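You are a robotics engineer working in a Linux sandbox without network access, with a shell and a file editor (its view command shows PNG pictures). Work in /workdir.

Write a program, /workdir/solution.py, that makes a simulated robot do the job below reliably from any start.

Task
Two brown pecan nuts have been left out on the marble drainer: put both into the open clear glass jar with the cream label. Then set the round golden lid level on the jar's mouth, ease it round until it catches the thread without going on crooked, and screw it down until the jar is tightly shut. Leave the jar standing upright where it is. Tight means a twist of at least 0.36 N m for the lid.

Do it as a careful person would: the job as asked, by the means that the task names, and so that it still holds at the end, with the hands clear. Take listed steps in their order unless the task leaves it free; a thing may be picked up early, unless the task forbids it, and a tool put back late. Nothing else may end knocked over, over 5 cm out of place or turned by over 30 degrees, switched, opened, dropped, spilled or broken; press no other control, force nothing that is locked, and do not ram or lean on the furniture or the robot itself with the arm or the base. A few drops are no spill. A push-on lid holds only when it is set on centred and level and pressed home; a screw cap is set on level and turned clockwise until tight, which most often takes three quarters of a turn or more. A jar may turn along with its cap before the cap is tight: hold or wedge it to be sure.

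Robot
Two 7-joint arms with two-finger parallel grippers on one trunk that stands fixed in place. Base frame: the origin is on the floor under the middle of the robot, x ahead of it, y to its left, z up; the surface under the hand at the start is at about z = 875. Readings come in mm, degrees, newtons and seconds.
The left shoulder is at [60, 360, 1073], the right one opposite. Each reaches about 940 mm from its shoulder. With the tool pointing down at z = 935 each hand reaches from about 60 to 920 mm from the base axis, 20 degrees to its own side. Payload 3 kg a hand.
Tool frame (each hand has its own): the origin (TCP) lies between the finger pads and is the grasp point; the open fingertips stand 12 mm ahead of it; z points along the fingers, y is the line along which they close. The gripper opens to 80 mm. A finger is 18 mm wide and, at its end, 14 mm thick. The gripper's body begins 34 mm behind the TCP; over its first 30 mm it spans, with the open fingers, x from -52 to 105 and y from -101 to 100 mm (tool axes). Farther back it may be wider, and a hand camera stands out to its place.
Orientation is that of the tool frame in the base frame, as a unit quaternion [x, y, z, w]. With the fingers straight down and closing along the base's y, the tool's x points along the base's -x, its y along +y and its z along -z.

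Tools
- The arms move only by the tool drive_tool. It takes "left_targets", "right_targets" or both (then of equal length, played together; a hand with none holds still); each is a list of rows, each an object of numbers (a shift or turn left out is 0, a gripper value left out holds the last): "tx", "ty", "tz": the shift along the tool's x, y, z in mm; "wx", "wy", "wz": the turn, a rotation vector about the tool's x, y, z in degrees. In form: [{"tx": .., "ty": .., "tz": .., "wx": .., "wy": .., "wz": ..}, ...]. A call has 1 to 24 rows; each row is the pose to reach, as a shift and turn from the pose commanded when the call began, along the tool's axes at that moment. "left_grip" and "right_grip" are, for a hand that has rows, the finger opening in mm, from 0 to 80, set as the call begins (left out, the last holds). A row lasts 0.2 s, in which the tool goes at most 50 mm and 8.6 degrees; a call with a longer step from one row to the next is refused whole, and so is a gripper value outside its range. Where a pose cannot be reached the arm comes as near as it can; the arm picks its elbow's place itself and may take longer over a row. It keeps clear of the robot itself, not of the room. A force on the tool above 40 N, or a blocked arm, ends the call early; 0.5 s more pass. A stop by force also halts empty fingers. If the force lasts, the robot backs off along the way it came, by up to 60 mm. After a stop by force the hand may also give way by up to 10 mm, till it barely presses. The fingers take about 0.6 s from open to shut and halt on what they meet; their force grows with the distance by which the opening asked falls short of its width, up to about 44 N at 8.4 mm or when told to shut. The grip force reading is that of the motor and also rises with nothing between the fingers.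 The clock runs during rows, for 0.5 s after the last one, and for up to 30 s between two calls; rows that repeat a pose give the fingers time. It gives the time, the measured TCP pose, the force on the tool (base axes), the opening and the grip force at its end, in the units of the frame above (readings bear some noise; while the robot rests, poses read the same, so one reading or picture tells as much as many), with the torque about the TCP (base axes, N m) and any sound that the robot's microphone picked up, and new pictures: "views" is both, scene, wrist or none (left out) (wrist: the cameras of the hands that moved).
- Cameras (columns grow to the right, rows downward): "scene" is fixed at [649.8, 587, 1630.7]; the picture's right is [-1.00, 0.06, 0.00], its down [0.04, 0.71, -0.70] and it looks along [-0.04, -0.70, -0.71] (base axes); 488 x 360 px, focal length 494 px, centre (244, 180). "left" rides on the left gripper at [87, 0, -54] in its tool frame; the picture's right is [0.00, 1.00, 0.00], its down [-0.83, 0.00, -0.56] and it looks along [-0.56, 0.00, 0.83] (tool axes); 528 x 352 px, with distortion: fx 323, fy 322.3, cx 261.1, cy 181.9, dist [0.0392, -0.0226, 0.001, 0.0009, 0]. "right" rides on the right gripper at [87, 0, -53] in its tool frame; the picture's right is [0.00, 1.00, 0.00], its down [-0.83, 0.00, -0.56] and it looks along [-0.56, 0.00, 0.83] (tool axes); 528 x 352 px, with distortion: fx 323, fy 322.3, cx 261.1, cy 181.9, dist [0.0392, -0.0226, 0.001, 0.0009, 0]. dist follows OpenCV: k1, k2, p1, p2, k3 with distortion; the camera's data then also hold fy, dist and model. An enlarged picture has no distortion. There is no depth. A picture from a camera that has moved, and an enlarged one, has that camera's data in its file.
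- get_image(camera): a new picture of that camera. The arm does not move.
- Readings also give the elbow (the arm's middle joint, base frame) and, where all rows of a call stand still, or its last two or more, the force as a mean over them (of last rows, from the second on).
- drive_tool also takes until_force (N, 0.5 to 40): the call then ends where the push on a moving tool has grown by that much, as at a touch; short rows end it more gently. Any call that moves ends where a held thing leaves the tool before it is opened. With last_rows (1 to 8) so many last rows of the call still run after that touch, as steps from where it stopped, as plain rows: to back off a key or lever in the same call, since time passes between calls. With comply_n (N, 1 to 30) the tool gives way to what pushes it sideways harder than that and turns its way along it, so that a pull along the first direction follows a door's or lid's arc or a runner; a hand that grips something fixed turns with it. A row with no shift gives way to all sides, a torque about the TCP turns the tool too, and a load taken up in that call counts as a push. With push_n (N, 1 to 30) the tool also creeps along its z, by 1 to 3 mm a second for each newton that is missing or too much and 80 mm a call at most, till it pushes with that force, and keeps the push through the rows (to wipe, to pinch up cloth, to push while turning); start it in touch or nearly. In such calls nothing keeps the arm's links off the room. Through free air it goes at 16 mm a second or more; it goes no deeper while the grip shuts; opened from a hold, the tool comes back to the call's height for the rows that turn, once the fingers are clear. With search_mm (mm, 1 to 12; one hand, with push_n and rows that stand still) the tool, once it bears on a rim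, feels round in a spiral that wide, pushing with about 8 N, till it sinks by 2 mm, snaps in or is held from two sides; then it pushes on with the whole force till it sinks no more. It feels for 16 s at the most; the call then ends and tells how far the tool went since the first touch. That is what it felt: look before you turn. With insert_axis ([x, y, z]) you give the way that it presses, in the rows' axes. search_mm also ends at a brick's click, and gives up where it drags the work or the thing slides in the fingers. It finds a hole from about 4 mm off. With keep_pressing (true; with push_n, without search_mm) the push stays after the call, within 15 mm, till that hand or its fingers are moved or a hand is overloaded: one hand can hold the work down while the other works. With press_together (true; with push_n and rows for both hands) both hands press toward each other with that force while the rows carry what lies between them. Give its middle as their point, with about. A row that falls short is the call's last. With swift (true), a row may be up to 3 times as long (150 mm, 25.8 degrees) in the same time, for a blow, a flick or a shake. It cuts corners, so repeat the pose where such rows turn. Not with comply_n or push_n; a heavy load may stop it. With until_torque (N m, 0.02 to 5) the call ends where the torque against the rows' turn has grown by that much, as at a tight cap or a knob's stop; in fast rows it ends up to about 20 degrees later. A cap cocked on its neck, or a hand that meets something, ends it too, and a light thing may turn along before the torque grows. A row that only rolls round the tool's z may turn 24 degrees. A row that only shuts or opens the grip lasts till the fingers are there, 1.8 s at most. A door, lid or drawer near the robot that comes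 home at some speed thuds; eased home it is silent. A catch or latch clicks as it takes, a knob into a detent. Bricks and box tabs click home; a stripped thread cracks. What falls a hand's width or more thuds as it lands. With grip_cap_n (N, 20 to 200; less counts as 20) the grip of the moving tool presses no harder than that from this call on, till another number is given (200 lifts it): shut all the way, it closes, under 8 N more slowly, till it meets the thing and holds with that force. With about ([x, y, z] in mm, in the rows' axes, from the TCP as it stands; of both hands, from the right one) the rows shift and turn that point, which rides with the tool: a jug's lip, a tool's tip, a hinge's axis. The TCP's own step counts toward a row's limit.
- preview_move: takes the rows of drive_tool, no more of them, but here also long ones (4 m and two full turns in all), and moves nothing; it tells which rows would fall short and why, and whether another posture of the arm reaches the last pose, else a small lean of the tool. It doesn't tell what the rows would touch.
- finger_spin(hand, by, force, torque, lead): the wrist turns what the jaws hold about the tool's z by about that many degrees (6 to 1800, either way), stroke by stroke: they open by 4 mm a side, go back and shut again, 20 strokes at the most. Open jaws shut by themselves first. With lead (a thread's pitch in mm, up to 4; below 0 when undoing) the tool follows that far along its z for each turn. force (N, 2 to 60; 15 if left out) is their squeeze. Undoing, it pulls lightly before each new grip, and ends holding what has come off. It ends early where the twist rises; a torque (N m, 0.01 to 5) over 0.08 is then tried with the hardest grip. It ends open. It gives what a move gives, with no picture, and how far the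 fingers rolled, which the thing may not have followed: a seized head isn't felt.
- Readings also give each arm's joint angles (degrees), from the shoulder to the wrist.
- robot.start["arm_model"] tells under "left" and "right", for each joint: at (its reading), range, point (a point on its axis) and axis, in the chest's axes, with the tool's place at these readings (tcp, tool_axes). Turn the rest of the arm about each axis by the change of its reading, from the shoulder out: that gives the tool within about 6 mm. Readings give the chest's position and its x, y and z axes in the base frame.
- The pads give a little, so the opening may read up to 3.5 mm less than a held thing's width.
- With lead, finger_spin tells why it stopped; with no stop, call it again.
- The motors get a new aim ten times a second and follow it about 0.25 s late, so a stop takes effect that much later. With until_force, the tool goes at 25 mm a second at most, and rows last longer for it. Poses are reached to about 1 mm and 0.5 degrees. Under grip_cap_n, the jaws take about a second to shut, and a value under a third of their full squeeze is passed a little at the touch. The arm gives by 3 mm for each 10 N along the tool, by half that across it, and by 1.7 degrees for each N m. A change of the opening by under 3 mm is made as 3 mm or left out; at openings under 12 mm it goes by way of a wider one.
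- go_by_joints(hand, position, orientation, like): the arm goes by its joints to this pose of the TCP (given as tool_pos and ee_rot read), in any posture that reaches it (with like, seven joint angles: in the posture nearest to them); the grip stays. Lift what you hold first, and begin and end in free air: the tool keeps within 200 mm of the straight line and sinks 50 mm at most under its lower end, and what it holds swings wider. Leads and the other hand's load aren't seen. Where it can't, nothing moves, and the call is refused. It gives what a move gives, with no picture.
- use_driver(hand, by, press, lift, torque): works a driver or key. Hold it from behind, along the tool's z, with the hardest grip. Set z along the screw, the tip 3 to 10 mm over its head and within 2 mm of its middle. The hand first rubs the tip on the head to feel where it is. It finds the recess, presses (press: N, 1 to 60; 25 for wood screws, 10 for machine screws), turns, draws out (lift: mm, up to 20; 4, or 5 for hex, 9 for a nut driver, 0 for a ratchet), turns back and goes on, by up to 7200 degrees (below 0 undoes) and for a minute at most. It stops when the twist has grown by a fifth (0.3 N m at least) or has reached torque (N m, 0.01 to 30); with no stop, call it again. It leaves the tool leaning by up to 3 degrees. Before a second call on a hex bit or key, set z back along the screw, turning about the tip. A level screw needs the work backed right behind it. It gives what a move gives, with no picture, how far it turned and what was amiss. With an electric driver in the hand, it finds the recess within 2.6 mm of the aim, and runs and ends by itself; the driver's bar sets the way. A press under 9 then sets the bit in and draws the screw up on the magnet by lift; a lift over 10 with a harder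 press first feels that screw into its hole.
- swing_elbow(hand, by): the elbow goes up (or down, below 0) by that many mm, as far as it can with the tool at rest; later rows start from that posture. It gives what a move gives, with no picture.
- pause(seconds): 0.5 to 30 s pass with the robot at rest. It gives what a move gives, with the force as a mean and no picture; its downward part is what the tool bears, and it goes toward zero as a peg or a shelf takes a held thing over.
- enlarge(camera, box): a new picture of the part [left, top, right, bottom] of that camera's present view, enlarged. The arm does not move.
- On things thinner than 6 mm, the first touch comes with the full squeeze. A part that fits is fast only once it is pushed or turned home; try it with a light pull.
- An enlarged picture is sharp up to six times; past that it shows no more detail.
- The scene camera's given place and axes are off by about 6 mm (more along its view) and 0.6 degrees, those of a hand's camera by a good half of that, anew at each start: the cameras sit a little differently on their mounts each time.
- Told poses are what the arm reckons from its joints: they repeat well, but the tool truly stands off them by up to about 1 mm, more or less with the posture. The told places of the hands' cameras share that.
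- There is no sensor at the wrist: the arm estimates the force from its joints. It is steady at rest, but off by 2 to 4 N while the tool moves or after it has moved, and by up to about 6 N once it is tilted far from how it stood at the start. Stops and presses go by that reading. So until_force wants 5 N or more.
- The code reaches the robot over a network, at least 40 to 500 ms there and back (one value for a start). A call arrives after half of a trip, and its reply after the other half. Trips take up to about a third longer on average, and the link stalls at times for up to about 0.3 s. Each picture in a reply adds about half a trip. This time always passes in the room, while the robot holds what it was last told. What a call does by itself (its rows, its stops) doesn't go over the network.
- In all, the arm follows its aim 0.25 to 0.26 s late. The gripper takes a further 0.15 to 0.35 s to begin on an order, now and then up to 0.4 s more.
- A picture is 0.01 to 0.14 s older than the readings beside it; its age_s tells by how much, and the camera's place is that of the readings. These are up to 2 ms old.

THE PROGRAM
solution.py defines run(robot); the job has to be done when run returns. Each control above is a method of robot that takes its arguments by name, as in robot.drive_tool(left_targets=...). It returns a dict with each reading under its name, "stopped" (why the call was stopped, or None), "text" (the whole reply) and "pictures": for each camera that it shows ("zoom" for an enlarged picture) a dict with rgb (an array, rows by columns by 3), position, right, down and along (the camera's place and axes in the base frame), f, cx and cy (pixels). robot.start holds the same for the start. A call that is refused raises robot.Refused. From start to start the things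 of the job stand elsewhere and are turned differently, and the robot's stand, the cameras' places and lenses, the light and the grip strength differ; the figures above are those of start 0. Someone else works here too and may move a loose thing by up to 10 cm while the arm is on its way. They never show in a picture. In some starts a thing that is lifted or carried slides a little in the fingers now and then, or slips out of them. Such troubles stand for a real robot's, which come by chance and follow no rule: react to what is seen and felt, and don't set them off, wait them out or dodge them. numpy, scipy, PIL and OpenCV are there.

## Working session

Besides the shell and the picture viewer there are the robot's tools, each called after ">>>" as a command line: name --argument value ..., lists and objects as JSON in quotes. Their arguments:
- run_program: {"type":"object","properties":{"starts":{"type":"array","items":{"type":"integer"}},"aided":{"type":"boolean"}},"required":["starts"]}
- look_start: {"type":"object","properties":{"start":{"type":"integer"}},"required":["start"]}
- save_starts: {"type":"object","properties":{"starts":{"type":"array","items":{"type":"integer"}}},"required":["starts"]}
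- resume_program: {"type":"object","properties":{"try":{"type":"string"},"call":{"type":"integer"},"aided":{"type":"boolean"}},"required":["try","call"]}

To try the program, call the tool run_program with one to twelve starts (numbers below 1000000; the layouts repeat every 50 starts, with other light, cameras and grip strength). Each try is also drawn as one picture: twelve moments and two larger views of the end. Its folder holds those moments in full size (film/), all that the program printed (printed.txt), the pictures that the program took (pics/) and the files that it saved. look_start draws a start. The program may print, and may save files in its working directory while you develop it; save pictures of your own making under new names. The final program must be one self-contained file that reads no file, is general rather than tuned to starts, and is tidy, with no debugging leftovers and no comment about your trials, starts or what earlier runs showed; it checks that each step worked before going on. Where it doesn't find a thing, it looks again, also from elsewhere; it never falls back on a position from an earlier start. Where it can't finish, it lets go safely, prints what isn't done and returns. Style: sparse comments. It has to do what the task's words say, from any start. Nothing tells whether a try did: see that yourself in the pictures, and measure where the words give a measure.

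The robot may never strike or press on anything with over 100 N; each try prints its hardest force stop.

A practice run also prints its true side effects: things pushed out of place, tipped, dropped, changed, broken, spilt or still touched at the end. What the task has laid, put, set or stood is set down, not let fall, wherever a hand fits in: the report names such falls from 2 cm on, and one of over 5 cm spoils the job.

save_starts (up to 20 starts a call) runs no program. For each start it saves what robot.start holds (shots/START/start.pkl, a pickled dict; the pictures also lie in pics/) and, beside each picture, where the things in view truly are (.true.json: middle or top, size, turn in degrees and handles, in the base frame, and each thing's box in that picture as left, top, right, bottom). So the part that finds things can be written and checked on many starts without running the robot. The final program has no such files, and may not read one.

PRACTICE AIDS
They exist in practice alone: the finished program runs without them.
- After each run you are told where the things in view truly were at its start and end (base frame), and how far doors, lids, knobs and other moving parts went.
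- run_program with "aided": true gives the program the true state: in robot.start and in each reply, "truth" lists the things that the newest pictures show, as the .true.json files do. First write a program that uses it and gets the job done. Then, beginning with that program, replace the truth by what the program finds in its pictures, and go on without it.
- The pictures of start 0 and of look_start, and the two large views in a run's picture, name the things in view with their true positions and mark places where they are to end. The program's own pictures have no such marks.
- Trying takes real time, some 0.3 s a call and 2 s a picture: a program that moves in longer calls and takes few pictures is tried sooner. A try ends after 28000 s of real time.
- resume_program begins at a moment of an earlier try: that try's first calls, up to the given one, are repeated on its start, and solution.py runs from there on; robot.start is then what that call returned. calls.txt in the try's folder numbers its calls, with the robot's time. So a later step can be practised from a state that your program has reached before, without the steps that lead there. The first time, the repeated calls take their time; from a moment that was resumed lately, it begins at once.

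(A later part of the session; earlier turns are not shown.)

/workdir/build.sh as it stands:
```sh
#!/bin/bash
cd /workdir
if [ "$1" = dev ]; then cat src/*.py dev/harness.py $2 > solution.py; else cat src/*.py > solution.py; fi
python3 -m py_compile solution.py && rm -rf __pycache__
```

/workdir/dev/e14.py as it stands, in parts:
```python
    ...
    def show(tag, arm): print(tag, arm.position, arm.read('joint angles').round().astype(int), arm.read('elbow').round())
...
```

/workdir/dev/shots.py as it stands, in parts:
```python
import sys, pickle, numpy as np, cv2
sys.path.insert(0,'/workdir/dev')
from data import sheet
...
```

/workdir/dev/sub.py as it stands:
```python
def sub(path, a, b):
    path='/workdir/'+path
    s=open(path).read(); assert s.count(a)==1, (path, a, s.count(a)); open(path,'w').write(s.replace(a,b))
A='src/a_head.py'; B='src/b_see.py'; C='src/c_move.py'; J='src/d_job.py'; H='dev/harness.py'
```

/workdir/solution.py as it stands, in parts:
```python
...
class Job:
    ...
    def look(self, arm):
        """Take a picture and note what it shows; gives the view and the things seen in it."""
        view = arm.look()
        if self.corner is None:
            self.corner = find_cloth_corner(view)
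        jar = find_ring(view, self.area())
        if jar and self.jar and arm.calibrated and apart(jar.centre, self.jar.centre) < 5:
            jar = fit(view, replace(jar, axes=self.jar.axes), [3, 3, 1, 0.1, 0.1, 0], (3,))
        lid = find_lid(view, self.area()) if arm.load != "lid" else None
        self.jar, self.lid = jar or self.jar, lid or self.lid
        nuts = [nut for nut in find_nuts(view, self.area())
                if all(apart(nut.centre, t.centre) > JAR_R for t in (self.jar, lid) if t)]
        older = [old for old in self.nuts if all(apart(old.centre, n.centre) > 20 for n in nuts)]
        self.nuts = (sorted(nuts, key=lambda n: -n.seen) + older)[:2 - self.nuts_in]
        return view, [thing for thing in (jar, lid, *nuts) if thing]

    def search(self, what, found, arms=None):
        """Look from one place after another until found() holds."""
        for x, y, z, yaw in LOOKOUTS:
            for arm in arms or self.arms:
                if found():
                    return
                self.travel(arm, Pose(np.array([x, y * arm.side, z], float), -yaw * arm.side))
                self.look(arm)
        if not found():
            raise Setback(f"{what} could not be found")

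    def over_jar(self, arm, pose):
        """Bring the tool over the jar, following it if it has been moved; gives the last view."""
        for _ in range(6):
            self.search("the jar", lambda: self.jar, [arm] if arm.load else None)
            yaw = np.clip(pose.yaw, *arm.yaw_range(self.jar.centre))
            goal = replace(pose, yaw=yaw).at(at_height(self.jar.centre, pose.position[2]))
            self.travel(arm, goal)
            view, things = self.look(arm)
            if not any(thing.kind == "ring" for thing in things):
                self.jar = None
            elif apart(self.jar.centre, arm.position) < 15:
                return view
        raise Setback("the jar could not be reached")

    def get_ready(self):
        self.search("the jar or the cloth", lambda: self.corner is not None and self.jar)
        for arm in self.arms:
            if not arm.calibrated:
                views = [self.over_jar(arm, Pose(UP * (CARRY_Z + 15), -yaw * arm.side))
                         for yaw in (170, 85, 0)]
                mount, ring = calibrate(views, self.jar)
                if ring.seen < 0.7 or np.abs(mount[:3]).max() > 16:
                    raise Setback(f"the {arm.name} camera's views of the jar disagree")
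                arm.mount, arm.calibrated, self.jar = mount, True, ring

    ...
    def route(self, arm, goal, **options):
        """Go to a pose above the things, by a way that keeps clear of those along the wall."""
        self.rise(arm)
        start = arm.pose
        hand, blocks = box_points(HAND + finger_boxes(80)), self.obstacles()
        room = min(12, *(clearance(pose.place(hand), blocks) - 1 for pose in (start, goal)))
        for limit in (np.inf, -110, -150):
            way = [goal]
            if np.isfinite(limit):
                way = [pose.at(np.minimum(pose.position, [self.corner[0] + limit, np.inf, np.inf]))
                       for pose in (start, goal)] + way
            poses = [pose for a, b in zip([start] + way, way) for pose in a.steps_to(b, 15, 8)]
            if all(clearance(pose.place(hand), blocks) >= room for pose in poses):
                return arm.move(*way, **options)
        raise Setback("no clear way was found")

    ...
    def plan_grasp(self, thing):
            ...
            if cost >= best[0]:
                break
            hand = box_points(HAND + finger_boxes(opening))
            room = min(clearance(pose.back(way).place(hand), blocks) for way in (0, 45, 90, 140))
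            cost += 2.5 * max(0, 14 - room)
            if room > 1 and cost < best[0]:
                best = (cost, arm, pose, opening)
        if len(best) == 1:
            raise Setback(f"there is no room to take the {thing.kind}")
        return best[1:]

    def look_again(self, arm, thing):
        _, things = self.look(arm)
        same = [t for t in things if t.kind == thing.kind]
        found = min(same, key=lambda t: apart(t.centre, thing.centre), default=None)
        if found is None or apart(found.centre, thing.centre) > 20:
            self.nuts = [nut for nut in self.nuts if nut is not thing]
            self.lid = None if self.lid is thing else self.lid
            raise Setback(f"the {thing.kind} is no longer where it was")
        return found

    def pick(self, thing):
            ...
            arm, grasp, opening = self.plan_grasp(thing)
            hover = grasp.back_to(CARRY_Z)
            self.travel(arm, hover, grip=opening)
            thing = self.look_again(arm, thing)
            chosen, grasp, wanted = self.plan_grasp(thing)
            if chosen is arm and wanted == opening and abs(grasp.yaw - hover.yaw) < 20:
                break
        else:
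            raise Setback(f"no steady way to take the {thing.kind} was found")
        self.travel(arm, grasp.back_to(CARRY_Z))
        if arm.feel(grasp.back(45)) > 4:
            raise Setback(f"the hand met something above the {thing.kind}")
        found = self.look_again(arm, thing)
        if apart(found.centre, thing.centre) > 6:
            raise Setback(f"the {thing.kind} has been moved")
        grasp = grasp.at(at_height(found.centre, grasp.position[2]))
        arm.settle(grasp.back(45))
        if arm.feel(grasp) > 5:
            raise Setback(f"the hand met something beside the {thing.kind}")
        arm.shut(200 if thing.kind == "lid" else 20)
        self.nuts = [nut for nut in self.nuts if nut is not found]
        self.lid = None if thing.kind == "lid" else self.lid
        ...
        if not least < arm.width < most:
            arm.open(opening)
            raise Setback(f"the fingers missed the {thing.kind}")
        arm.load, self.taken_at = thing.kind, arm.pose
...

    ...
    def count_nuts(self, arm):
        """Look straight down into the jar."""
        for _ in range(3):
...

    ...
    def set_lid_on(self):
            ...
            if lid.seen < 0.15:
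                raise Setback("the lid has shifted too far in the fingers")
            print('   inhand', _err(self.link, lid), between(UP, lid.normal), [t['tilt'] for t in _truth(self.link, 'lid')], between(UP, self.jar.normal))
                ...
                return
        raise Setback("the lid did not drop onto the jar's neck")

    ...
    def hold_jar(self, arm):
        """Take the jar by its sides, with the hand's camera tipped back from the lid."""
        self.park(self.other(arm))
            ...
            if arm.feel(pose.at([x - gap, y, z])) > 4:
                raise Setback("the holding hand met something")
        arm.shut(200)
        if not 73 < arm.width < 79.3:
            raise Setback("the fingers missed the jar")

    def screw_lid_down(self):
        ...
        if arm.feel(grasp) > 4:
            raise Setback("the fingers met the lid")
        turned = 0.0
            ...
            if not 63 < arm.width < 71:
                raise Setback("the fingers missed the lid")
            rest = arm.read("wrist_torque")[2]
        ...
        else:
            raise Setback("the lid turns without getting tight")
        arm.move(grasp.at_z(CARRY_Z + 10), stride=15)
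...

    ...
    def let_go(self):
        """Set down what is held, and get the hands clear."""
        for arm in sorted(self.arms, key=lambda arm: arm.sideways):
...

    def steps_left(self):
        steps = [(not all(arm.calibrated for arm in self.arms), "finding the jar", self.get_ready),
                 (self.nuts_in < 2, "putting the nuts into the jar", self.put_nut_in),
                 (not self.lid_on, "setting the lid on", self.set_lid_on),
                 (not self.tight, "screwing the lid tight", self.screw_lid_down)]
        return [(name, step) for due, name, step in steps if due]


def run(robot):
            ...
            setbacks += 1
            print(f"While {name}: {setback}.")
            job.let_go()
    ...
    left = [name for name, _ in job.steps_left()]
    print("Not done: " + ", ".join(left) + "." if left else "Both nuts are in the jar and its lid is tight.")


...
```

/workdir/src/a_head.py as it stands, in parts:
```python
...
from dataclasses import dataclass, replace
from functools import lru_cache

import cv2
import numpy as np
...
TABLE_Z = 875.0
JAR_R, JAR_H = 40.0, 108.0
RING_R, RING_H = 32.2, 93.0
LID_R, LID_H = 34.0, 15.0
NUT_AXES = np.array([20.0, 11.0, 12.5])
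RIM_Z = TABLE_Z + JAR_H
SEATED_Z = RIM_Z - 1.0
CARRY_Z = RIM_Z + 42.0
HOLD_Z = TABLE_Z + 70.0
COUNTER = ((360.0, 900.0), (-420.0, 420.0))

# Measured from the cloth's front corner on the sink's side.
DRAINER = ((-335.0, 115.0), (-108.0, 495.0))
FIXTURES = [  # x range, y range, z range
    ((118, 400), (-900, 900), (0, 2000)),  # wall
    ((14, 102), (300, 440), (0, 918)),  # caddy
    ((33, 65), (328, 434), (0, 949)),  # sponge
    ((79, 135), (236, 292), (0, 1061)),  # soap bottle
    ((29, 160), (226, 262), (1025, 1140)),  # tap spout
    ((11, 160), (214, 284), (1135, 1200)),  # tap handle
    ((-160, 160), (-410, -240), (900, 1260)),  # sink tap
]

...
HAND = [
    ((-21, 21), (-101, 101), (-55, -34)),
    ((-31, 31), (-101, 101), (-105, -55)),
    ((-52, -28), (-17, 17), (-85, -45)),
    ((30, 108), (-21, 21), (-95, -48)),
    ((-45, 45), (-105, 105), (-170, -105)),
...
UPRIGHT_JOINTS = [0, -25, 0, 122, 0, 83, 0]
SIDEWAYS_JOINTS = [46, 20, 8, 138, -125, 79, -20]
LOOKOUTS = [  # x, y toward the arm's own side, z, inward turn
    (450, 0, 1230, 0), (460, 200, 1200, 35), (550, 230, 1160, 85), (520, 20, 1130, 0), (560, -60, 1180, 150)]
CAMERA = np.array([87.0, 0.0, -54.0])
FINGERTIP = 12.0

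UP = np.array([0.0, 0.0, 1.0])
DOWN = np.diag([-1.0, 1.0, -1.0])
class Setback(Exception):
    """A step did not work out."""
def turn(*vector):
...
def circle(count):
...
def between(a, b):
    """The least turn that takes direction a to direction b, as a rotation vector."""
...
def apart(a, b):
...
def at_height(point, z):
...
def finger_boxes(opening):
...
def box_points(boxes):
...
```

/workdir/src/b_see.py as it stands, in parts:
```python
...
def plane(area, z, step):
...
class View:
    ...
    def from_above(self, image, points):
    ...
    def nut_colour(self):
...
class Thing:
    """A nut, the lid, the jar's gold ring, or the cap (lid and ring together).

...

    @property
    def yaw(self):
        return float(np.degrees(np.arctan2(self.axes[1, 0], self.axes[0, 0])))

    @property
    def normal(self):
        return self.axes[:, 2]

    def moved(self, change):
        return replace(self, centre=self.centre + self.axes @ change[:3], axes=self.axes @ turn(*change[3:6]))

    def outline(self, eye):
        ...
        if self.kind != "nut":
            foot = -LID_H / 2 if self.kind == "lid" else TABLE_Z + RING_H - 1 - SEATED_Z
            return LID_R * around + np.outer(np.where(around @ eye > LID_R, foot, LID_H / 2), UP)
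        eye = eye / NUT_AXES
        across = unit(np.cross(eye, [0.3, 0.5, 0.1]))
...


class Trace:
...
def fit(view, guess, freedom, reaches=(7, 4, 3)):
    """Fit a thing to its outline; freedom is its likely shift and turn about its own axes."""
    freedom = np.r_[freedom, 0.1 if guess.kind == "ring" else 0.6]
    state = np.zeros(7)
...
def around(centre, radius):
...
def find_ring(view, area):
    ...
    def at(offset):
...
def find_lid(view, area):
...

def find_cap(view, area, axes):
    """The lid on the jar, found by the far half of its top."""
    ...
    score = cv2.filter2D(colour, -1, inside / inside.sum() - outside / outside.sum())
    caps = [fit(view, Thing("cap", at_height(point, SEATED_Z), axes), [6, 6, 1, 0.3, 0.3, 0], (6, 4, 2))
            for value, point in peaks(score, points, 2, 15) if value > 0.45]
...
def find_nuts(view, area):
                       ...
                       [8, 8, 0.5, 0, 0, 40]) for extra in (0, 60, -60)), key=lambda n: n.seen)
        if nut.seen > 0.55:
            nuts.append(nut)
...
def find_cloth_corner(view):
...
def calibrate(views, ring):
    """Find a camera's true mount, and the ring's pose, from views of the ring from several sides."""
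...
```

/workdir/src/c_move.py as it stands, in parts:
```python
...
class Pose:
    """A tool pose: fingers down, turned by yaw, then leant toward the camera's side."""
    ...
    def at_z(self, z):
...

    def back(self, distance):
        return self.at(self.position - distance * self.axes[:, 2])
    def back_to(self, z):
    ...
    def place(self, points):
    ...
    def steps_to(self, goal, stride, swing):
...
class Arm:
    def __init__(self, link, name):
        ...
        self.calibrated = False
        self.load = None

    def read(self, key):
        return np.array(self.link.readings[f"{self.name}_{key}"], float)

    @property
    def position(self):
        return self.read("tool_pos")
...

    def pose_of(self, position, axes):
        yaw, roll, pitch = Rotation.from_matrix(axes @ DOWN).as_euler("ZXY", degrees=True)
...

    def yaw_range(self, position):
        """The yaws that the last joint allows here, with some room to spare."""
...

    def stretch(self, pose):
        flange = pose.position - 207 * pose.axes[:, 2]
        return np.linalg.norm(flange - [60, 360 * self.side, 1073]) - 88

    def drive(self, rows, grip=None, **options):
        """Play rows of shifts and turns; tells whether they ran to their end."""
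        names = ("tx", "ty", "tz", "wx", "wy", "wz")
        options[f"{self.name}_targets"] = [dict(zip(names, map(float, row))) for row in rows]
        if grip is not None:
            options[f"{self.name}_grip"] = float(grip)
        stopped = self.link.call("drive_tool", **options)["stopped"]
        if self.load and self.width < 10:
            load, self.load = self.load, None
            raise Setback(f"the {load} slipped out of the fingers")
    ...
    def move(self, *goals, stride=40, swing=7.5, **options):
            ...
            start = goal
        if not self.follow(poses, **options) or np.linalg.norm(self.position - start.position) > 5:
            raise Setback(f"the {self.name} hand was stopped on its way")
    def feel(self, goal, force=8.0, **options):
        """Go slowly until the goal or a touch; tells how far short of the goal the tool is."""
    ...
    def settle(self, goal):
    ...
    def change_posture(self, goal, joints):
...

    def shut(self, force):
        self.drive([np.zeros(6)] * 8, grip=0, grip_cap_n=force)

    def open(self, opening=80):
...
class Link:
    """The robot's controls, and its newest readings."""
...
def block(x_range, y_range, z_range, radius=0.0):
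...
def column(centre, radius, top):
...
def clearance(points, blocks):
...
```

View /tmp/a.png

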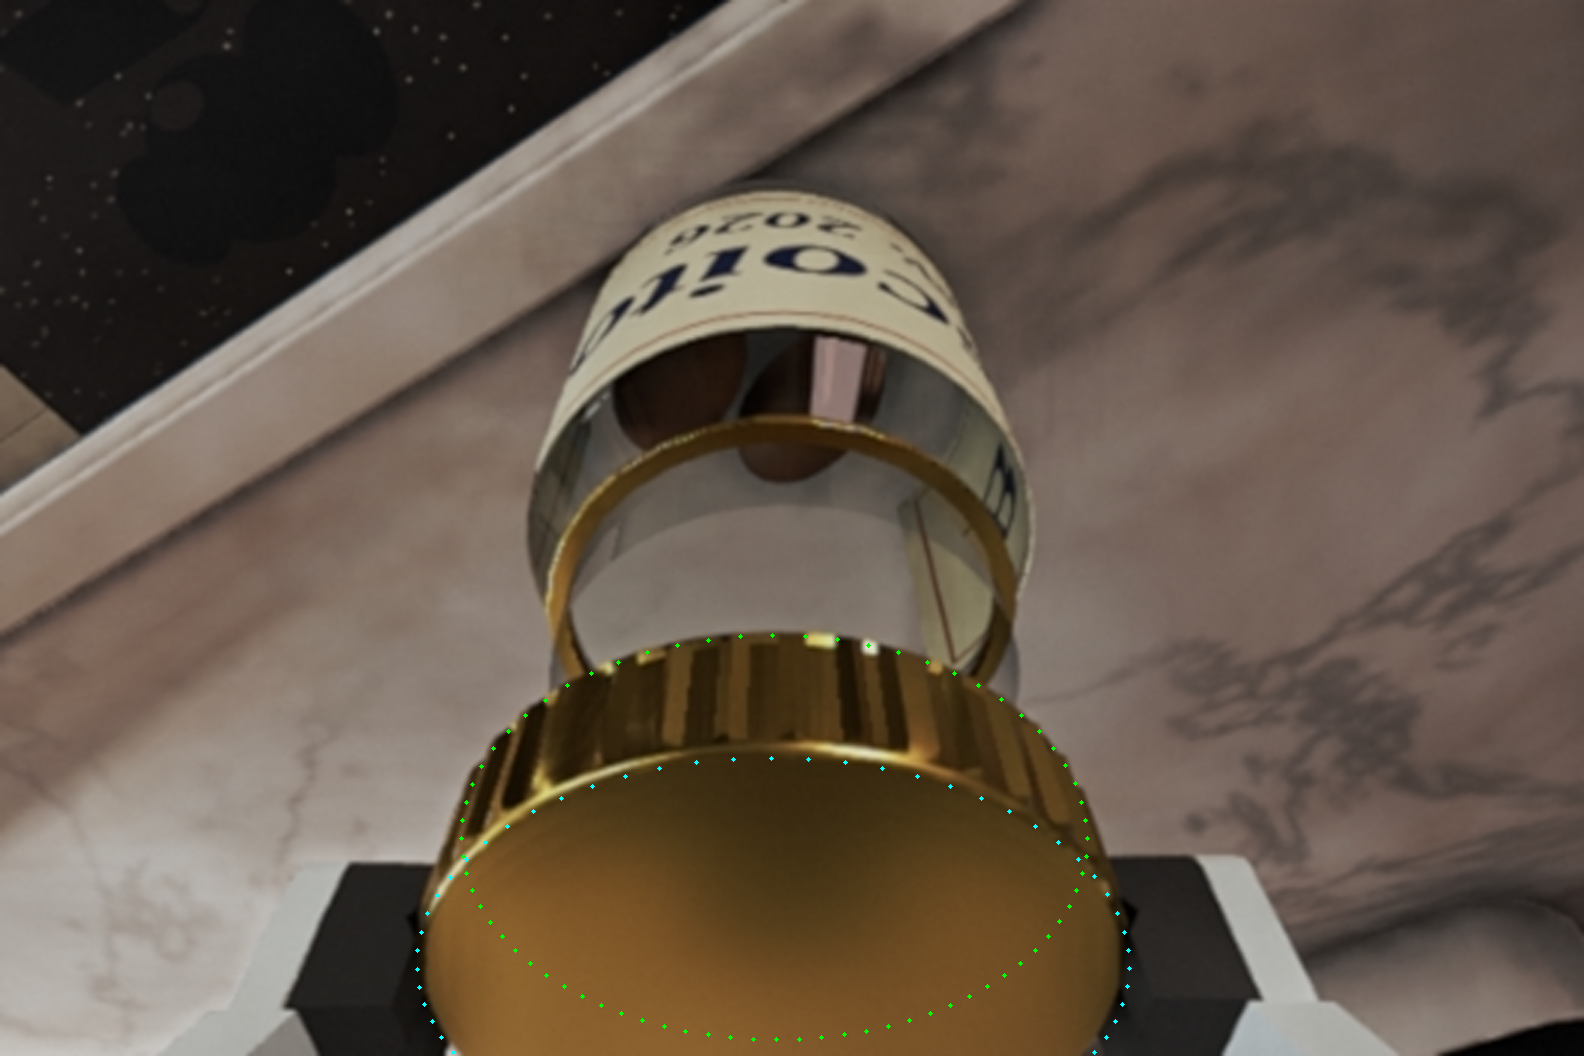

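```bash
cd /workdir && cp -r src dev/src_v1 && python3 - <<'E'
import sys; sys.path.insert(0,'dev')
from sub import *
sub(A, "from functools import lru_cache\n", "from functools import lru_cache\nfrom itertools import product\n")
sub(A, "LID_R, LID_H = 34.0, 15.0\n", "LID_R, LID_H, LID_BEVEL = 34.0, 15.0, 0.35\n")
sub(A, "HOLD_Z = TABLE_Z + 70.0", "HOLD_Z = TABLE_Z + 80.0")
sub(A, "COUNTER = ((360.0, 900.0), (-420.0, 420.0))\n", "COUNTER = ((360.0, 900.0), (-420.0, 420.0))\nTIGHT, FIRM = 0.45, 0.62\n")
sub(A, "    ((-160, 160), (-410, -240), (900, 1260)),  # sink tap\n", "    ((-30, 160), (-365, -275), (1130, 1400)),  # sink tap\n    ((-130, 160), (-345, -295), (1290, 1400)),  # its spout\n")
sub(A, "FINGERTIP = 12.0\n", "FINGERTIP = 12.0\nREACH = 700.0\n")
sub(B, """            foot = -LID_H / 2 if self.kind == "lid" else TABLE_Z + RING_H - 1 - SEATED_Z
            return LID_R * around + np.outer(np.where(around @ eye > LID_R, foot, LID_H / 2), UP)
""", """            radius, top = LID_R - LID_BEVEL, LID_H / 2 - LID_BEVEL
            foot = -top if self.kind == "lid" else TABLE_Z + RING_H - 1 - SEATED_Z
            return radius * around + np.outer(np.where(around @ eye > radius, foot, top), UP)
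""")
sub(B, """0.1 if guess.kind == "ring" else 0.6]""", """{"ring": 0.1, "nut": 0.6}.get(guess.kind, 0.3)]""")
sub(B, "if nut.seen > 0.55:", "if nut.seen > 0.66:")
sub(C, """        self.load = None

    def read""", """        self.gripping = False
        self.load = None

    def read""")
sub(C, """    def stretch(self, pose):
        flange = pose.position - 207 * pose.axes[:, 2]
        return np.linalg.norm(flange - [60, 360 * self.side, 1073]) - 88
""", """    def stretch(self, pose):
        \"\"\"How far the wrist would be from the shoulder.\"\"\"
        way = (pose.position - [60, 360 * self.side, 1073]) @ pose.axes
        return np.hypot(np.hypot(way[0], way[1]) - 88, way[2] - 207)

    def reaches(self, pose):
        low, high = self.yaw_range(pose.position)
        return low <= pose.yaw <= high and self.stretch(pose) < REACH
""")
sub(C, """    def pose_of(self""", """    @property
    def swivel(self):
        return abs(self.read("joint angles")[2])

    @property
    def twist(self):
        return self.read("wrist_torque")[2]

    def pose_of(self""")
sub(C, """        if self.load and self.width < 10:
""", """        if self.load and (self.width < 10 or "left the tool" in str(stopped)):
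""")
sub(C, "start.position) > 5:", "start.position) > 10:")
sub(C, """    def shut(self, force):
        self.drive""", """    def shut(self, force):
        self.gripping = True
        self.drive""")
sub(C, """        self.load = None
        self.drive([np.zeros(6)] * 4, grip=opening, grip_cap_n=200)
""", """        self.load = None
        for _ in range(3):
            self.drive([np.zeros(6)] * 5, grip=opening, grip_cap_n=200)
            if self.width > opening - 3 and self.read("finger_force") < 10:
                break
        self.gripping = False
""")
E
cat > src/d_job.py <<'E'


# ---------------------------------------------------------------- the job

class Job:
    def __init__(self, robot):
        self.link = Link(robot)
        self.arms = [Arm(self.link, "left"), Arm(self.link, "right")]
        self.corner = self.jar = self.lid = self.taken_at = None
        self.nuts, self.grasps_tried = [], []
        self.nuts_in, self.counted = 0, True
        self.lid_on = self.tight = False
        self.turned = 0.0

    def other(self, arm):
        return self.arms[1 - self.arms.index(arm)]

    def arm_by_jar(self):
        self.find_jar()
        return self.arms[0 if self.jar.centre[1] > 0 else 1]

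    # Finding things

    def area(self):
        return COUNTER if self.corner is None else np.array(DRAINER) + self.corner[:2, None]

    def seat(self):
        """Where the lid's middle is when it sits on the jar's neck."""
        return self.jar.centre + (SEATED_Z - TABLE_Z - RING_H) * self.jar.normal

    def spot_jar(self, view):
        jar = find_ring(view, self.area())
        if self.jar and (jar is None or apart(jar.centre, self.jar.centre) < 5):
            known = replace(jar, axes=self.jar.axes) if jar else self.jar
            jar = fit(view, known, [3, 3, 1, 0.1, 0.1, 0], (5, 3))
        return jar if jar and jar.seen > 0.4 else None

    def look(self, arm):
        """Take a picture and note what it shows; gives the view and the things seen in it."""
        view = arm.look()
        if self.corner is None:
            self.corner = find_cloth_corner(view)
        cap = find_cap(view, self.area()) if self.lid_on else None
        if cap:
            self.jar = replace(cap, kind="ring", centre=at_height(cap.centre, TABLE_Z + RING_H))
            return view, [cap]
        jar = self.spot_jar(view)
        self.jar, self.lid_on = jar or self.jar, self.lid_on and not (jar and jar.seen > 0.8)
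        lid = None if self.lid_on or arm.load == "lid" else find_lid(view, self.area())
        self.lid = lid or self.lid
        nuts = [nut for nut in find_nuts(view, self.area())
                if all(apart(nut.centre, t.centre) > JAR_R for t in (self.jar, lid) if t)
                and clearance(nut.centre[None], self.fixtures()) > 5]
        older = [old for old in self.nuts if all(apart(old.centre, n.centre) > 20 for n in nuts)]
        self.nuts = (sorted(nuts, key=lambda n: -n.seen) + older)[:2 - self.nuts_in]
        return view, [thing for thing in (jar, lid, *nuts) if thing]

    def search(self, what, found):
        """Look from one place after another until found() holds."""
        arms = [arm for arm in self.arms if arm.load] or self.arms
        for (x, y, z, yaw), arm in product(LOOKOUTS, arms):
            if found():
                return
            lookout = Pose(np.array([x, y * arm.side, z], float), -yaw * arm.side)
            self.travel(arm, self.free_pose(arm, lookout))
            self.look(arm)
        if not found():
            raise Setback(f"{what} could not be found")

    def find_jar(self):
        self.search("the jar", lambda: self.jar and self.corner is not None)

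    def over_jar(self, arm, z, yaw, lean=0.0, point=(0, 0, 0), leans=(0, 12, -12, 24, -24)):
        """Bring a point of the hand over the jar, following the jar if it was moved; gives the last view."""
        for _ in range(6):
            self.find_jar()
            target = at_height(self.jar.centre, z)
            self.travel(arm, self.free_pose(arm, Pose(target, yaw, lean), point, leans))
            view, things = self.look(arm)
            if not any(thing.kind == "ring" for thing in things):
                self.jar = None
            elif apart(self.jar.centre, target) < 12:
                return view
        raise Setback("the jar could not be reached")

    def get_ready(self):
        for arm in self.arms:
            if not arm.calibrated:
                views = [self.over_jar(arm, CARRY_Z + 15, -yaw * arm.side) for yaw in (170, 85, 0)]
                mount, ring = calibrate(views, self.jar)
                if ring.seen < 0.7 or np.abs(mount[:3]).max() > 9:
                    raise Setback(f"the {arm.name} camera's views of the jar disagree")
                arm.mount, arm.calibrated, self.jar = mount, True, ring

    # Moving about

    def fixtures(self):
        if self.corner is None:
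            return []
        return [block(*(np.array(ranges) + self.corner[:, None])) for ranges in FIXTURES]

    def obstacles(self, but=None):
        blocks = self.fixtures()
        if self.jar:
            top = RIM_Z + 8 * self.lid_on
            blocks += [column(self.jar.centre, JAR_R, RIM_Z - 20), column(self.jar.centre, LID_R + 1, top)]
        if self.lid and self.lid is not but:
            blocks.append(column(self.lid.centre, LID_R, self.lid.centre[2] + LID_H / 2))
        for nut in self.nuts:
            if nut is not but:
                blocks += [column(nut.centre + along * nut.axes[:, 0], NUT_AXES[1], TABLE_Z + 25)
                           for along in (-9, 0, 9)]
        return blocks

    def free_pose(self, arm, wanted, point=(0, 0, 0), leans=(0,)):
        """The most similar pose in reach and clear of things that has this point of the hand there."""
        hand, blocks = box_points(HAND + finger_boxes(80)), self.obstacles()
        for yaw, lean in sorted(product(range(-270, 271, 10), leans), key=lambda c: abs(c[0]) + 4 * abs(c[1])):
            pose = Pose(wanted.position, wanted.yaw + yaw, wanted.lean + lean)
            pose = pose.at(pose.place(-np.array(point)))
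            if arm.reaches(pose) and clearance(pose.place(hand), blocks) > 10:
                return pose
        raise Setback(f"the {arm.name} hand has no room to work in")

    def park(self, arm):
        """Draw an arm back to its own side, with its elbow upright."""
        spot = Pose(np.array([330.0, 440.0 * arm.side, 1200.0]))
        if arm.sideways:
            arm.move(arm.pose.at_z(1170))
        elif np.linalg.norm(arm.position - spot.position) > 20:
            self.route(arm, spot)
        if arm.sideways or arm.swivel > 18:
            arm.change_posture(spot, UPRIGHT_JOINTS)

    def travel(self, arm, goal, opening=80):
        self.park(self.other(arm))
        if arm.sideways or (arm.swivel > 28 and not arm.load and apart(arm.position, goal.position) > 90):
            self.park(arm)
        self.route(arm, goal, opening)

    def route(self, arm, goal, opening=80):
        """Go to a pose above the things, by a way that keeps clear of those along the wall."""
        self.rise(arm)
        start = arm.pose
        hand, blocks = box_points(HAND + finger_boxes(80)), self.obstacles()
        room = min(12, *(clearance(pose.place(hand), blocks) - 1 for pose in (start, goal)))
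        for limit in (None, -110, -150, -220):
            way = [goal]
            if limit:
                way = [pose.at(np.minimum(pose.position, [self.corner[0] + limit, np.inf, np.inf]))
                       for pose in (start, goal)] + way
            poses = [pose for a, b in zip([start] + way, way) for pose in a.steps_to(b, 15, 8)]
            if all(clearance(pose.place(hand), blocks) >= room for pose in poses):
                return arm.move(*way, grip=None if arm.load else opening)
        raise Setback("no clear way was found")

    def rise(self, arm):
        if arm.position[2] < CARRY_Z - 6:
            pose = arm.pose
            arm.move(pose.at_z(CARRY_Z) if pose.position[2] > RIM_Z else pose.back_to(CARRY_Z), stride=20)

    # Picking up

    def grasps(self, thing):
        """Ways to take a thing: arm, pose, opening, and how awkward that is."""
        if thing.kind == "lid":
            ways = [(yaw, 80, 0.0) for yaw in range(0, 360, 15)]
        else:
            ways = [(thing.yaw + quarter * 90 + off, 62 if quarter % 2 else 46,
                     0.4 * abs(off) + 9 * (quarter % 2))
                    for quarter in range(4) for off in (0, -6, 6, -12, 12)]
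        for arm, (yaw, opening, cost), lean in product(self.arms, ways, (0, 6, 12, 18, 24, -8, -16)):
            low = arm.yaw_range(thing.centre)[0]
            pose = Pose(thing.centre, (yaw - low) % 360 + low, lean).tips_at(TABLE_Z + 3)
            if arm.reaches(pose) and arm.reaches(pose.back_to(CARRY_Z)):
                cost += abs(lean) * (0.6 if thing.kind == "lid" else 0.3)
                cost += 0.015 * abs(pose.yaw - arm.pose.yaw) + 0.01 * apart(arm.position, thing.centre)
                cost += 0.02 * max(0, -arm.side * thing.centre[1])
                cost += 0.5 * max(0, arm.stretch(Pose(at_height(self.jar.centre, CARRY_Z))) - REACH + 30)
                yield arm, pose, opening, cost

    def plan_grasp(self, thing, failed):
        """Choose the grasp that keeps the hand best clear of everything else."""
        best, least, blocks = None, np.inf, self.obstacles(but=thing)
        for arm, pose, opening, cost in sorted(self.grasps(thing), key=lambda grasp: grasp[3]):
            if cost >= least:
                break
            hand = box_points(HAND + finger_boxes(opening))
            room = min(clearance(pose.back(way).place(hand), blocks) for way in (0, 45, 90, 140))
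            cost += 2.5 * max(0, 14 - room)
            cost += 8 * sum(used is arm and abs(old.yaw - pose.yaw) < 40
                            and apart(old.position, pose.position) < 15 for used, old in failed)
            if room > 1 and cost < least:
                best, least = (arm, pose, opening), cost
        if best is None:
            self.forget(thing)
            raise Setback(f"there is no room to take the {thing.kind}")
        return best

    def forget(self, thing):
        self.nuts = [nut for nut in self.nuts if nut is not thing]
        self.lid = None if thing.kind == "lid" else self.lid

    def look_again(self, arm, thing):
        view, things = self.look(arm)
        for found in things:
            if found.kind == thing.kind and apart(found.centre, thing.centre) < 20:
                return found
        if thing.kind == "nut":
            found = fit(view, thing, [4, 4, 0.5, 0, 0, 15])
            if found.seen > 0.55:
                self.nuts = [found if nut is thing else nut for nut in self.nuts]
                return found
        if thing.kind == "nut" or thing is self.lid:
            self.forget(thing)
        raise Setback(f"the {thing.kind} is no longer where it was")

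    def pick(self, thing):
        """Take a nut or the lid and lift it; gives the arm, and the thing as it lies in the tool frame."""
        failed = list(self.grasps_tried)
        for _ in range(4):
            arm, grasp, opening = self.plan_grasp(thing, failed)
            self.grasps_tried = failed + [(arm, grasp)]
            hover = grasp.back_to(CARRY_Z)
            self.travel(arm, hover, opening)
            thing = self.look_again(arm, thing)
            chosen, grasp, wanted = self.plan_grasp(thing, failed)
            if chosen is arm and wanted == opening and abs(grasp.yaw - hover.yaw) < 20:
                break
        else:
            raise Setback(f"no steady way to take the {thing.kind} was found")
        self.travel(arm, grasp.back_to(CARRY_Z), opening)
        if arm.feel(grasp.back(45)) > 4:
            raise Setback(f"the hand met something above the {thing.kind}")
        found = self.look_again(arm, thing)
        if apart(found.centre, thing.centre) > 6:
            raise Setback(f"the {thing.kind} has been moved")
        grasp = grasp.at(at_height(found.centre, grasp.position[2]))
        arm.settle(grasp.back(45))
        self.forget(found)
        if arm.feel(grasp) > 5:
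            raise Setback(f"the hand met something beside the {thing.kind}")
        arm.shut(200 if thing.kind == "lid" else 20)
        least, most = (63, 71) if thing.kind == "lid" else (16, 42)
        if not least < arm.width < most:
            arm.open(opening)
            raise Setback(f"the fingers missed the {thing.kind}")
        arm.load, self.taken_at = thing.kind, arm.pose
        if thing.kind == "lid":
            found = replace(found, axes=turn(0, 0, arm.pose.yaw))
        held = arm.in_tool_frame(found)
        held.centre[1] = 0.0
        self.counted = self.counted and thing.kind != "nut"
        self.rise(arm)
        return arm, held

    # The nuts

    def count_nuts(self):
        """Look straight down into the jar."""
        arm = self.arm_by_jar()
        view = self.over_jar(arm, RIM_Z + 160, arm.pose.yaw, -18, CAMERA, leans=(0,))
        points = plane(around(self.jar.centre, JAR_R), TABLE_Z + 16, 1.0)
        inside = np.linalg.norm((points - self.jar.centre)[..., :2], axis=-1) < JAR_R - 2
        area = np.sum(view.from_above(view.nut_colour(), points) * inside)
        share = area / (np.pi * NUT_AXES[0] * NUT_AXES[1])
        self.nuts_in, self.counted = int(share > 0.45) + int(share > 1.4), True
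        return share

    def put_nut_in(self):
        if not self.counted:
            self.count_nuts()
            return
        try:
            self.search("a nut", lambda: self.nuts and self.jar)
        except Setback:
            self.counted = False
            raise
        arm, _ = self.pick(min(self.nuts, key=lambda nut: apart(nut.centre, self.jar.centre)))
        for _ in range(3):
            self.over_jar(arm, CARRY_Z, arm.pose.yaw)
            release = arm.pose.at(self.jar.centre).tips_at(RIM_Z + 3)
            arm.settle(release.at_z(CARRY_Z))
            if arm.feel(release) > 5:
                continue
            ring = fit(arm.look(), self.jar, [3, 3, 1, 0.1, 0.1, 0], (5, 3))
            if ring.seen > 0.25 and apart(ring.centre, arm.position) < 5:
                arm.open(arm.width + 12)
                return
        raise Setback("the nut could not be brought into the jar's mouth")

    # The lid

    def set_lid_on(self):
        self.search("the lid", lambda: self.lid and self.jar)
        arm, held = self.pick(self.lid)
        for shift in np.r_[np.zeros((2, 3)), 1.5 * circle(6)]:
            view = self.over_jar(arm, CARRY_Z, arm.pose.yaw, arm.pose.lean, (30, 0, 0))
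            lid = fit(view, arm.in_base_frame(held), [3, 1, 3, 1, 4, 0])
            if lid.seen < 0.15:
                raise Setback("the lid has shifted too far in the fingers")
            held = arm.in_tool_frame(lid)
            axes = turn(*between(lid.normal, self.jar.normal)) @ arm.axes
            seated = arm.pose_of(self.seat() + shift - axes @ held.centre, axes)
            above = seated.at(seated.position + 13 * self.jar.normal)
            arm.move(above.at_z(CARRY_Z), above, stride=20)
            arm.settle(above)
            arm.feel(seated.at(seated.position - 9 * self.jar.normal))
            if abs(arm.position[2] - seated.position[2]) < 4:
                arm.open()
                self.lid_on, self.turned = True, 0.0
                self.rise(arm)
                self.check_lid(arm)
                return
        raise Setback("the lid did not drop onto the jar's neck")

    def check_lid(self, arm):
        """See that the lid still sits on the jar's neck; gives the lid."""
        lid = fit(arm.look(), Thing("cap", self.seat(), self.jar.axes), [3, 3, 1, 0.3, 0.3, 0], (5, 3, 2))
        if lid.seen < 0.55:
            self.jar = None
            raise Setback("the jar with its lid is no longer where it was")
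        self.jar = replace(self.jar, centre=self.jar.centre + at_height(lid.centre - self.seat(), 0))
        return lid

    def hold_jar(self, arm):
        """Take the jar by its sides, with the hand's camera tipped back from the lid."""
        self.park(self.other(arm))
        self.park(arm)
        x, y, _ = self.jar.centre
        back = np.clip(x - 350, 55, 90)
        pose = Pose(np.array([x - back, y + 80 * arm.side, 1170]), -180 * arm.side, -93)
        arm.change_posture(pose, SIDEWAYS_JOINTS)
        arm.move(pose.at([x - back, y, 1060]), grip=80)
        for gap in (back, 40, 7):
            lid = self.check_lid(arm)
            x, y, z = lid.centre + (HOLD_Z - lid.centre[2]) * self.jar.normal
            arm.settle(pose.at([arm.position[0], y, arm.position[2]]))
            if arm.feel(pose.at([x - gap, y, z])) > 4:
                raise Setback("the holding hand met something")
        arm.shut(200)
        if arm.width < 73:
            raise Setback("the fingers missed the jar")

    def stroke(self, arm, angle):
        """Turn the lid clockwise under a light push, in small steps once it resists; gives the twist."""
        arm.shut(200)
        if not 63 < arm.width < 71:
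            raise Setback("the fingers missed the lid")
        start, rest, twists = arm.pose.yaw, arm.twist, [0.0]
        rows = [[0, 0, 0, 0, 0, part] for part in np.linspace(0, angle, 17)[1:]]
        if not arm.drive(rows, push_n=6, until_torque=0.3):
            while arm.pose.yaw > start - angle and min(twists[-2:]) < FIRM and sum(np.array(twists) > TIGHT) < 8:
                arm.drive([[0, 0, 0, 0, 0, 3]] * 3)
                twists.append(arm.twist - rest)
        self.turned += start - arm.pose.yaw
        return min(twists[-2:])

    def screw_lid_down(self):
        arm = self.arm_by_jar()
        if not self.lid_on:
            return
        holder = self.other(arm)
        self.hold_jar(holder)
        above = Pose(at_height(self.jar.centre, 1100), -180 * arm.side)
        low, high = np.clip([above.yaw - 36, above.yaw + 36], *arm.yaw_range(above.position))
        self.route(arm, above)
        arm.move(above.at_z(CARRY_Z + 10), stride=20)
        lid = self.check_lid(arm)
        axes = turn(*between(UP, self.jar.normal)) @ Pose(np.zeros(3), high).axes
        grasp = arm.pose_of(at_height(lid.centre, SEATED_Z + 6), axes)
        arm.settle(grasp.back(25))
        if arm.feel(grasp) > 4:
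            raise Setback("the fingers met the lid")
        limit = self.turned + 600
        while self.stroke(arm, high - low) < TIGHT:
            if self.turned > limit:
                raise Setback("the lid turns without getting tight")
            grasp = grasp.at_z(min(grasp.position[2], arm.position[2] + 0.5))
            arm.open()
            arm.move(grasp)
            arm.settle(grasp)
        self.tight = True
        self.let_go()
        self.check_lid(holder)

    # Letting go

    def let_go(self):
        """Set down what is held, and get the hands clear."""
        for arm in sorted(self.arms, key=lambda arm: arm.sideways):
            if arm.load:
                self.travel(arm, self.taken_at.back_to(CARRY_Z))
                arm.feel(self.taken_at)
            if arm.gripping:
                arm.open(min(80, arm.width + 20))
            if not arm.sideways:
                self.rise(arm)
                if self.other(arm).sideways:
                    arm.move(arm.pose.at_z(max(arm.position[2], 1130)))
                    self.park(arm)
            elif arm.position[2] < RIM_Z:
                clear = arm.pose.at([max(arm.position[0] - 75, 350), *arm.position[1:]])
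                arm.move(clear, stride=6)
                arm.move(clear.at_z(1060))

    def steps_left(self):
        steps = [(not all(arm.calibrated for arm in self.arms), "finding the jar", self.get_ready),
                 (self.nuts_in < 2, "putting the nuts into the jar", self.put_nut_in),
                 (not self.lid_on, "setting the lid on", self.set_lid_on),
                 (not self.tight, "screwing the lid tight", self.screw_lid_down)]
        return [(name, step) for due, name, step in steps if due]


def attempt(name, step):
    try:
        step()
    except Setback as setback:
        print(f"While {name}: {setback}.")
        return False
    return True


def run(robot):
    job = Job(robot)
    setbacks = 0
    while job.steps_left() and setbacks < 14:
        if not attempt(*job.steps_left()[0]):
            setbacks += 1
            any(attempt("letting go", job.let_go) for _ in range(3))
    left = [name for name, _ in job.steps_left()]
    print("Not done: " + ", ".join(left) + "." if left else "Both nuts are in the jar and its lid is tight.")
E
python3 - <<'E'
import sys; sys.path.insert(0,'/workdir/dev')
from sub import *
sub(C, """    def back(self, distance):""", """    def tips_at(self, z):
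        lean = np.radians(self.lean)
        return self.at_z(z + FINGERTIP * np.cos(lean) + 9 * abs(np.sin(lean)))

    def back(self, distance):""")
sub(C, """    def yaw_range(self""", """    def in_tool_frame(self, thing):
        return replace(thing, centre=(thing.centre - self.position) @ self.axes, axes=self.axes.T @ thing.axes)

    def in_base_frame(self, thing):
        return replace(thing, centre=self.position + self.axes @ thing.centre, axes=self.axes @ thing.axes)

    def yaw_range(self""")
sub(B, "def find_cap(view, area, axes):", "def find_cap(view, area):")
sub(B, """Thing("cap", at_height(point, SEATED_Z), axes), [6, 6, 1, 0.3, 0.3, 0], (6, 4, 2))""", """Thing("cap", at_height(point, SEATED_Z), np.eye(3)), [6, 6, 1, 0.3, 0.3, 0], (6, 4, 2))""")
E
cat > dev/harness.py <<'E'


# ---- development harness
import pickle as _pk, time as _tm, sys as _sys
np.set_printoptions(suppress=True, precision=1, linewidth=220)
_LOG = []
_NAMES = {'ring': 'biscuit jar', 'lid': 'lid', 'cap': 'lid', 'nut': 'pecan nut'}
_STATE = {'link': None, 'where': {}}
def _truth(link, name):
    return [t for t in (link.readings.get('truth') or []) if t.get('name') == name]
def _brief(link, *names):
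    return ' '.join('%s(%d,%d,%d y%d t%d)' % (n[:3], *t['centre'], t['yaw'], t['tilt']) for n in names for t in _truth(link, n))
def _err(link, thing):
    T = _truth(link, _NAMES[thing.kind])
    if not T: return '%s@%s(%.2f)' % (thing.kind, thing.centre, thing.seen)
    t = min(T, key=lambda t: apart(t['centre'], thing.centre))
    e = thing.centre - t['centre'] - (39 * thing.normal if thing.kind == 'ring' else 0)
    s = '%s%s(%.2f)' % (thing.kind, e if thing.kind in ('lid', 'cap') else e[:2], thing.seen)
    if thing.kind == 'nut': s += 'y%.0f' % ((thing.yaw - t['yaw'] + 90) % 180 - 90)
    return s + (' !!!' if np.hypot(*e[:2]) > 12 else '')
_call = Link.call
def _c(self, name, **kw):
    _STATE['link'] = self
    r = _call(self, name, **kw)
    self.n = getattr(self, 'n', 0) + 1
    notes = [l for l in r['text'].split('\n') if not l.startswith(('left_', 'right_', 'chest', 'time', 'left joints', 'right joints', 'picture', 'truth'))]
    if name != 'get_image' and (notes or r.get('stopped')): print('   #%d t=%s' % (self.n, r.get('time')), name, [n[:110] for n in notes])
    now = _brief(self, 'biscuit jar', 'lid', 'pecan nut')
    h = 'left' if 'left_targets' in kw or 'left' in (kw.get('hand'), kw.get('camera')) else 'right'
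    _TRACK.append('#%d t=%s %s %s %s w%s %s' % (self.n, r.get('time'), name[:5], h[0], np.round(self.readings[h+'_tool_pos']), self.readings[h+'_grip_width'], now))
    if name == 'get_image':
        _LOG.append(dict(n=self.n, hand=h, pic=r['pictures'][h], truth=r.get('truth'), pos=self.readings[h+'_tool_pos'], rot=self.readings[h+'_ee_rot'], width=self.readings[h+'_grip_width']))
    return r
_TRACK = []
Link.call = _c
_armlook = Arm.look
def _al(self):
    v = _armlook(self); _LOG[-1].update(mount=self.mount.copy(), load=self.load); return v
Arm.look = _al
_look = Job.look
def _l(self, arm):
    view, things = _look(self, arm)
    _LOG[-1].update(corner=self.corner)
    p = arm.pose
    print('#%d t=%s look %s %s y%.0f l%.0f w%.0f q3 %d:' % (self.link.n, self.link.readings['time'], arm.name[0], p.position.round(), p.yaw, p.lean, arm.width, arm.swivel), *[_err(self.link, t) for t in things])
    return view, things
Job.look = _l
def _wrap(cls, name, show):
    f = getattr(cls, name)
    def g(self, *a, **k):
        r = f(self, *a, **k)
        text = show(self, r, *a)
        if text is not None: print('  ', name, *text)
        return r
    setattr(cls, name, g)
_fit = fit
def fit(view, guess, *a, **k):
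    r = _fit(view, guess, *a, **k)
    who = _sys._getframe(1).f_code.co_name
    if who in ('set_lid_on', 'check_lid', 'put_nut_in', 'look_again'):
        print('   #%d fit in' % _STATE['link'].n, who, _err(_STATE['link'], r), 'moved', (r.centre - guess.centre) @ guess.axes, 'tilt', between(UP, r.normal)[:2])
    return r
_wrap(Job, 'get_ready', lambda s, r: ([arm.mount[:3] for arm in s.arms], _err(s.link, s.jar), between(UP, s.jar.normal)))
_wrap(Job, 'plan_grasp', lambda s, r, t, f: (r[0].name, r[1].position, round(r[1].yaw), r[1].lean, r[2], 'room %.1f' % clearance(r[1].place(box_points(HAND + finger_boxes(r[2]))), s.obstacles(but=t))))
_wrap(Job, 'count_nuts', lambda s, r: (s.nuts_in, round(float(r), 2)))
_wrap(Job, 'stroke', lambda s, r, arm, a: ('twist %.2f turned %.0f' % (r, s.turned), arm.position, _brief(s.link, 'lid', 'biscuit jar')))
_wrap(Arm, 'shut', lambda s, r, f: (s.name, s.position, s.width, float(s.read('finger_force'))))
_wrap(Arm, 'change_posture', lambda s, r, *a: (s.name, s.position.round(), s.read('joint angles').round()))
_wrap(Arm, 'feel', lambda s, r, goal: ('lid', s.position - goal.position, _brief(s.link, 'lid', 'biscuit jar')) if s.load == 'lid' else None)
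_wrap(Arm, 'drive', lambda s, r, rows: ('y%.0f' % s.pose.yaw, 'F', s.read('force'), 'Tz %.2f' % s.twist, 'other %.2f' % s.link.readings[('right' if s.side > 0 else 'left') + '_wrist_torque'][2], _brief(s.link, 'lid', 'biscuit jar')) if _sys._getframe(2).f_code.co_name in ('stroke', 'unscrew') else None)
_run = run
def run(robot, body=None):
    import io, contextlib
    t = _tm.process_time(); w = _tm.time(); out = io.StringIO()
    try:
        with contextlib.redirect_stdout(out): (body or _run)(robot)
    finally:
        open('log.txt', 'w').write(out.getvalue())
        open('track.txt', 'w').write('\n'.join(_TRACK))
        lines = out.getvalue().split('\n')
        for l in [l for l in lines if l[:1].isalpha()] + [l for l in lines if ' stroke ' in l][-1:]: print(l[:200])
        print('seat tries %d cpu %.1f wall %.0f' % (sum('feel lid' in l for l in lines), _tm.process_time() - t, _tm.time() - w))
        _pk.dump(_LOG, open('data.pkl', 'wb'))
E
./build.sh dev && grep -n "count(" -r runs/017_start19/log.txt | head -1
```

```text
(no output)
```

>>> run_program --starts '[19]' --aided true

```text
start 19: the program ran to its end; ended at 257 s after 140 calls; force stops 0; side effects: none; picture: runs/023_start19/film.png
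truly, at the start (base frame, mm): pecan nut middle [513.0, -136.0, 887.0], turned 126.0 degrees; biscuit jar middle [478.0, -42.0, 930.0], turned 59.0 degrees; pecan nut middle [498.0, 103.0, 887.0], turned -16.0 degrees; sink tap middle [744.0, -512.0, 1176.0], turned to 0.0 degrees (shut 0.0, open 120.0); spare wall tap middle [789.0, 56.0, 1162.0], turned to 0.0 degrees (shut 0.0, open 120.0); dish sponge middle [798.0, 185.0, 913.0]; lid middle [650.0, -20.0, 882.0], turned -90.0 degrees; dish soap bottle middle [854.0, 71.0, 967.0], turned -80.0 degrees; sponge caddy middle [805.0, 175.0, 896.0], turned -86.0 degrees
truly, at the end (base frame, mm): pecan nut middle [493.0, -45.0, 890.0], turned -6.0 degrees; biscuit jar middle [479.0, -42.0, 930.0], turned 60.0 degrees; lid middle [481.0, -42.0, 980.0], turned 7.0 degrees; blue sink cloth middle [805.0, -66.0, 877.0], its own corners [[766.0, 69.0, 876.0], [746.0, -190.0, 876.0], [750.0, -191.0, 878.0], [776.0, 65.0, 881.0]], 51% lying open
truly, parts that move: sink tap turns from 0 (shut) to 120 (open) degrees: 0 at the start, 0 to 0 on the way, 0 at the end; spare wall tap turns from 0 (shut) to 120 (open) degrees: 0 at the start, 0 to 0 on the way, 0 at the end; front right burner knob turns from 0 (shut) to 160 (open) degrees: 0 at the start, 0 to 0 on the way, 0 at the end; back right burner knob turns from 0 (shut) to 160 (open) degrees: 0 at the start, 0 to 0 on the way, 0 at the end; oven knob turns from 0 (shut) to 170 (open) degrees: 0 at the start, 0 to 0 on the way, 0 at the end; back left burner knob turns from 0 (shut) to 160 (open) degrees: 0 at the start, 0 to 0 on the way, 0 at the end
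Both nuts are in the jar and its lid is tight.
   stroke twist 0.82 turned 270 [481.5 -40.9 985.7] lid(481,-41,980 y7 t2) bis(479,-41,930 y60 t2)
seat tries 1 cpu 7.2 wall 807
```

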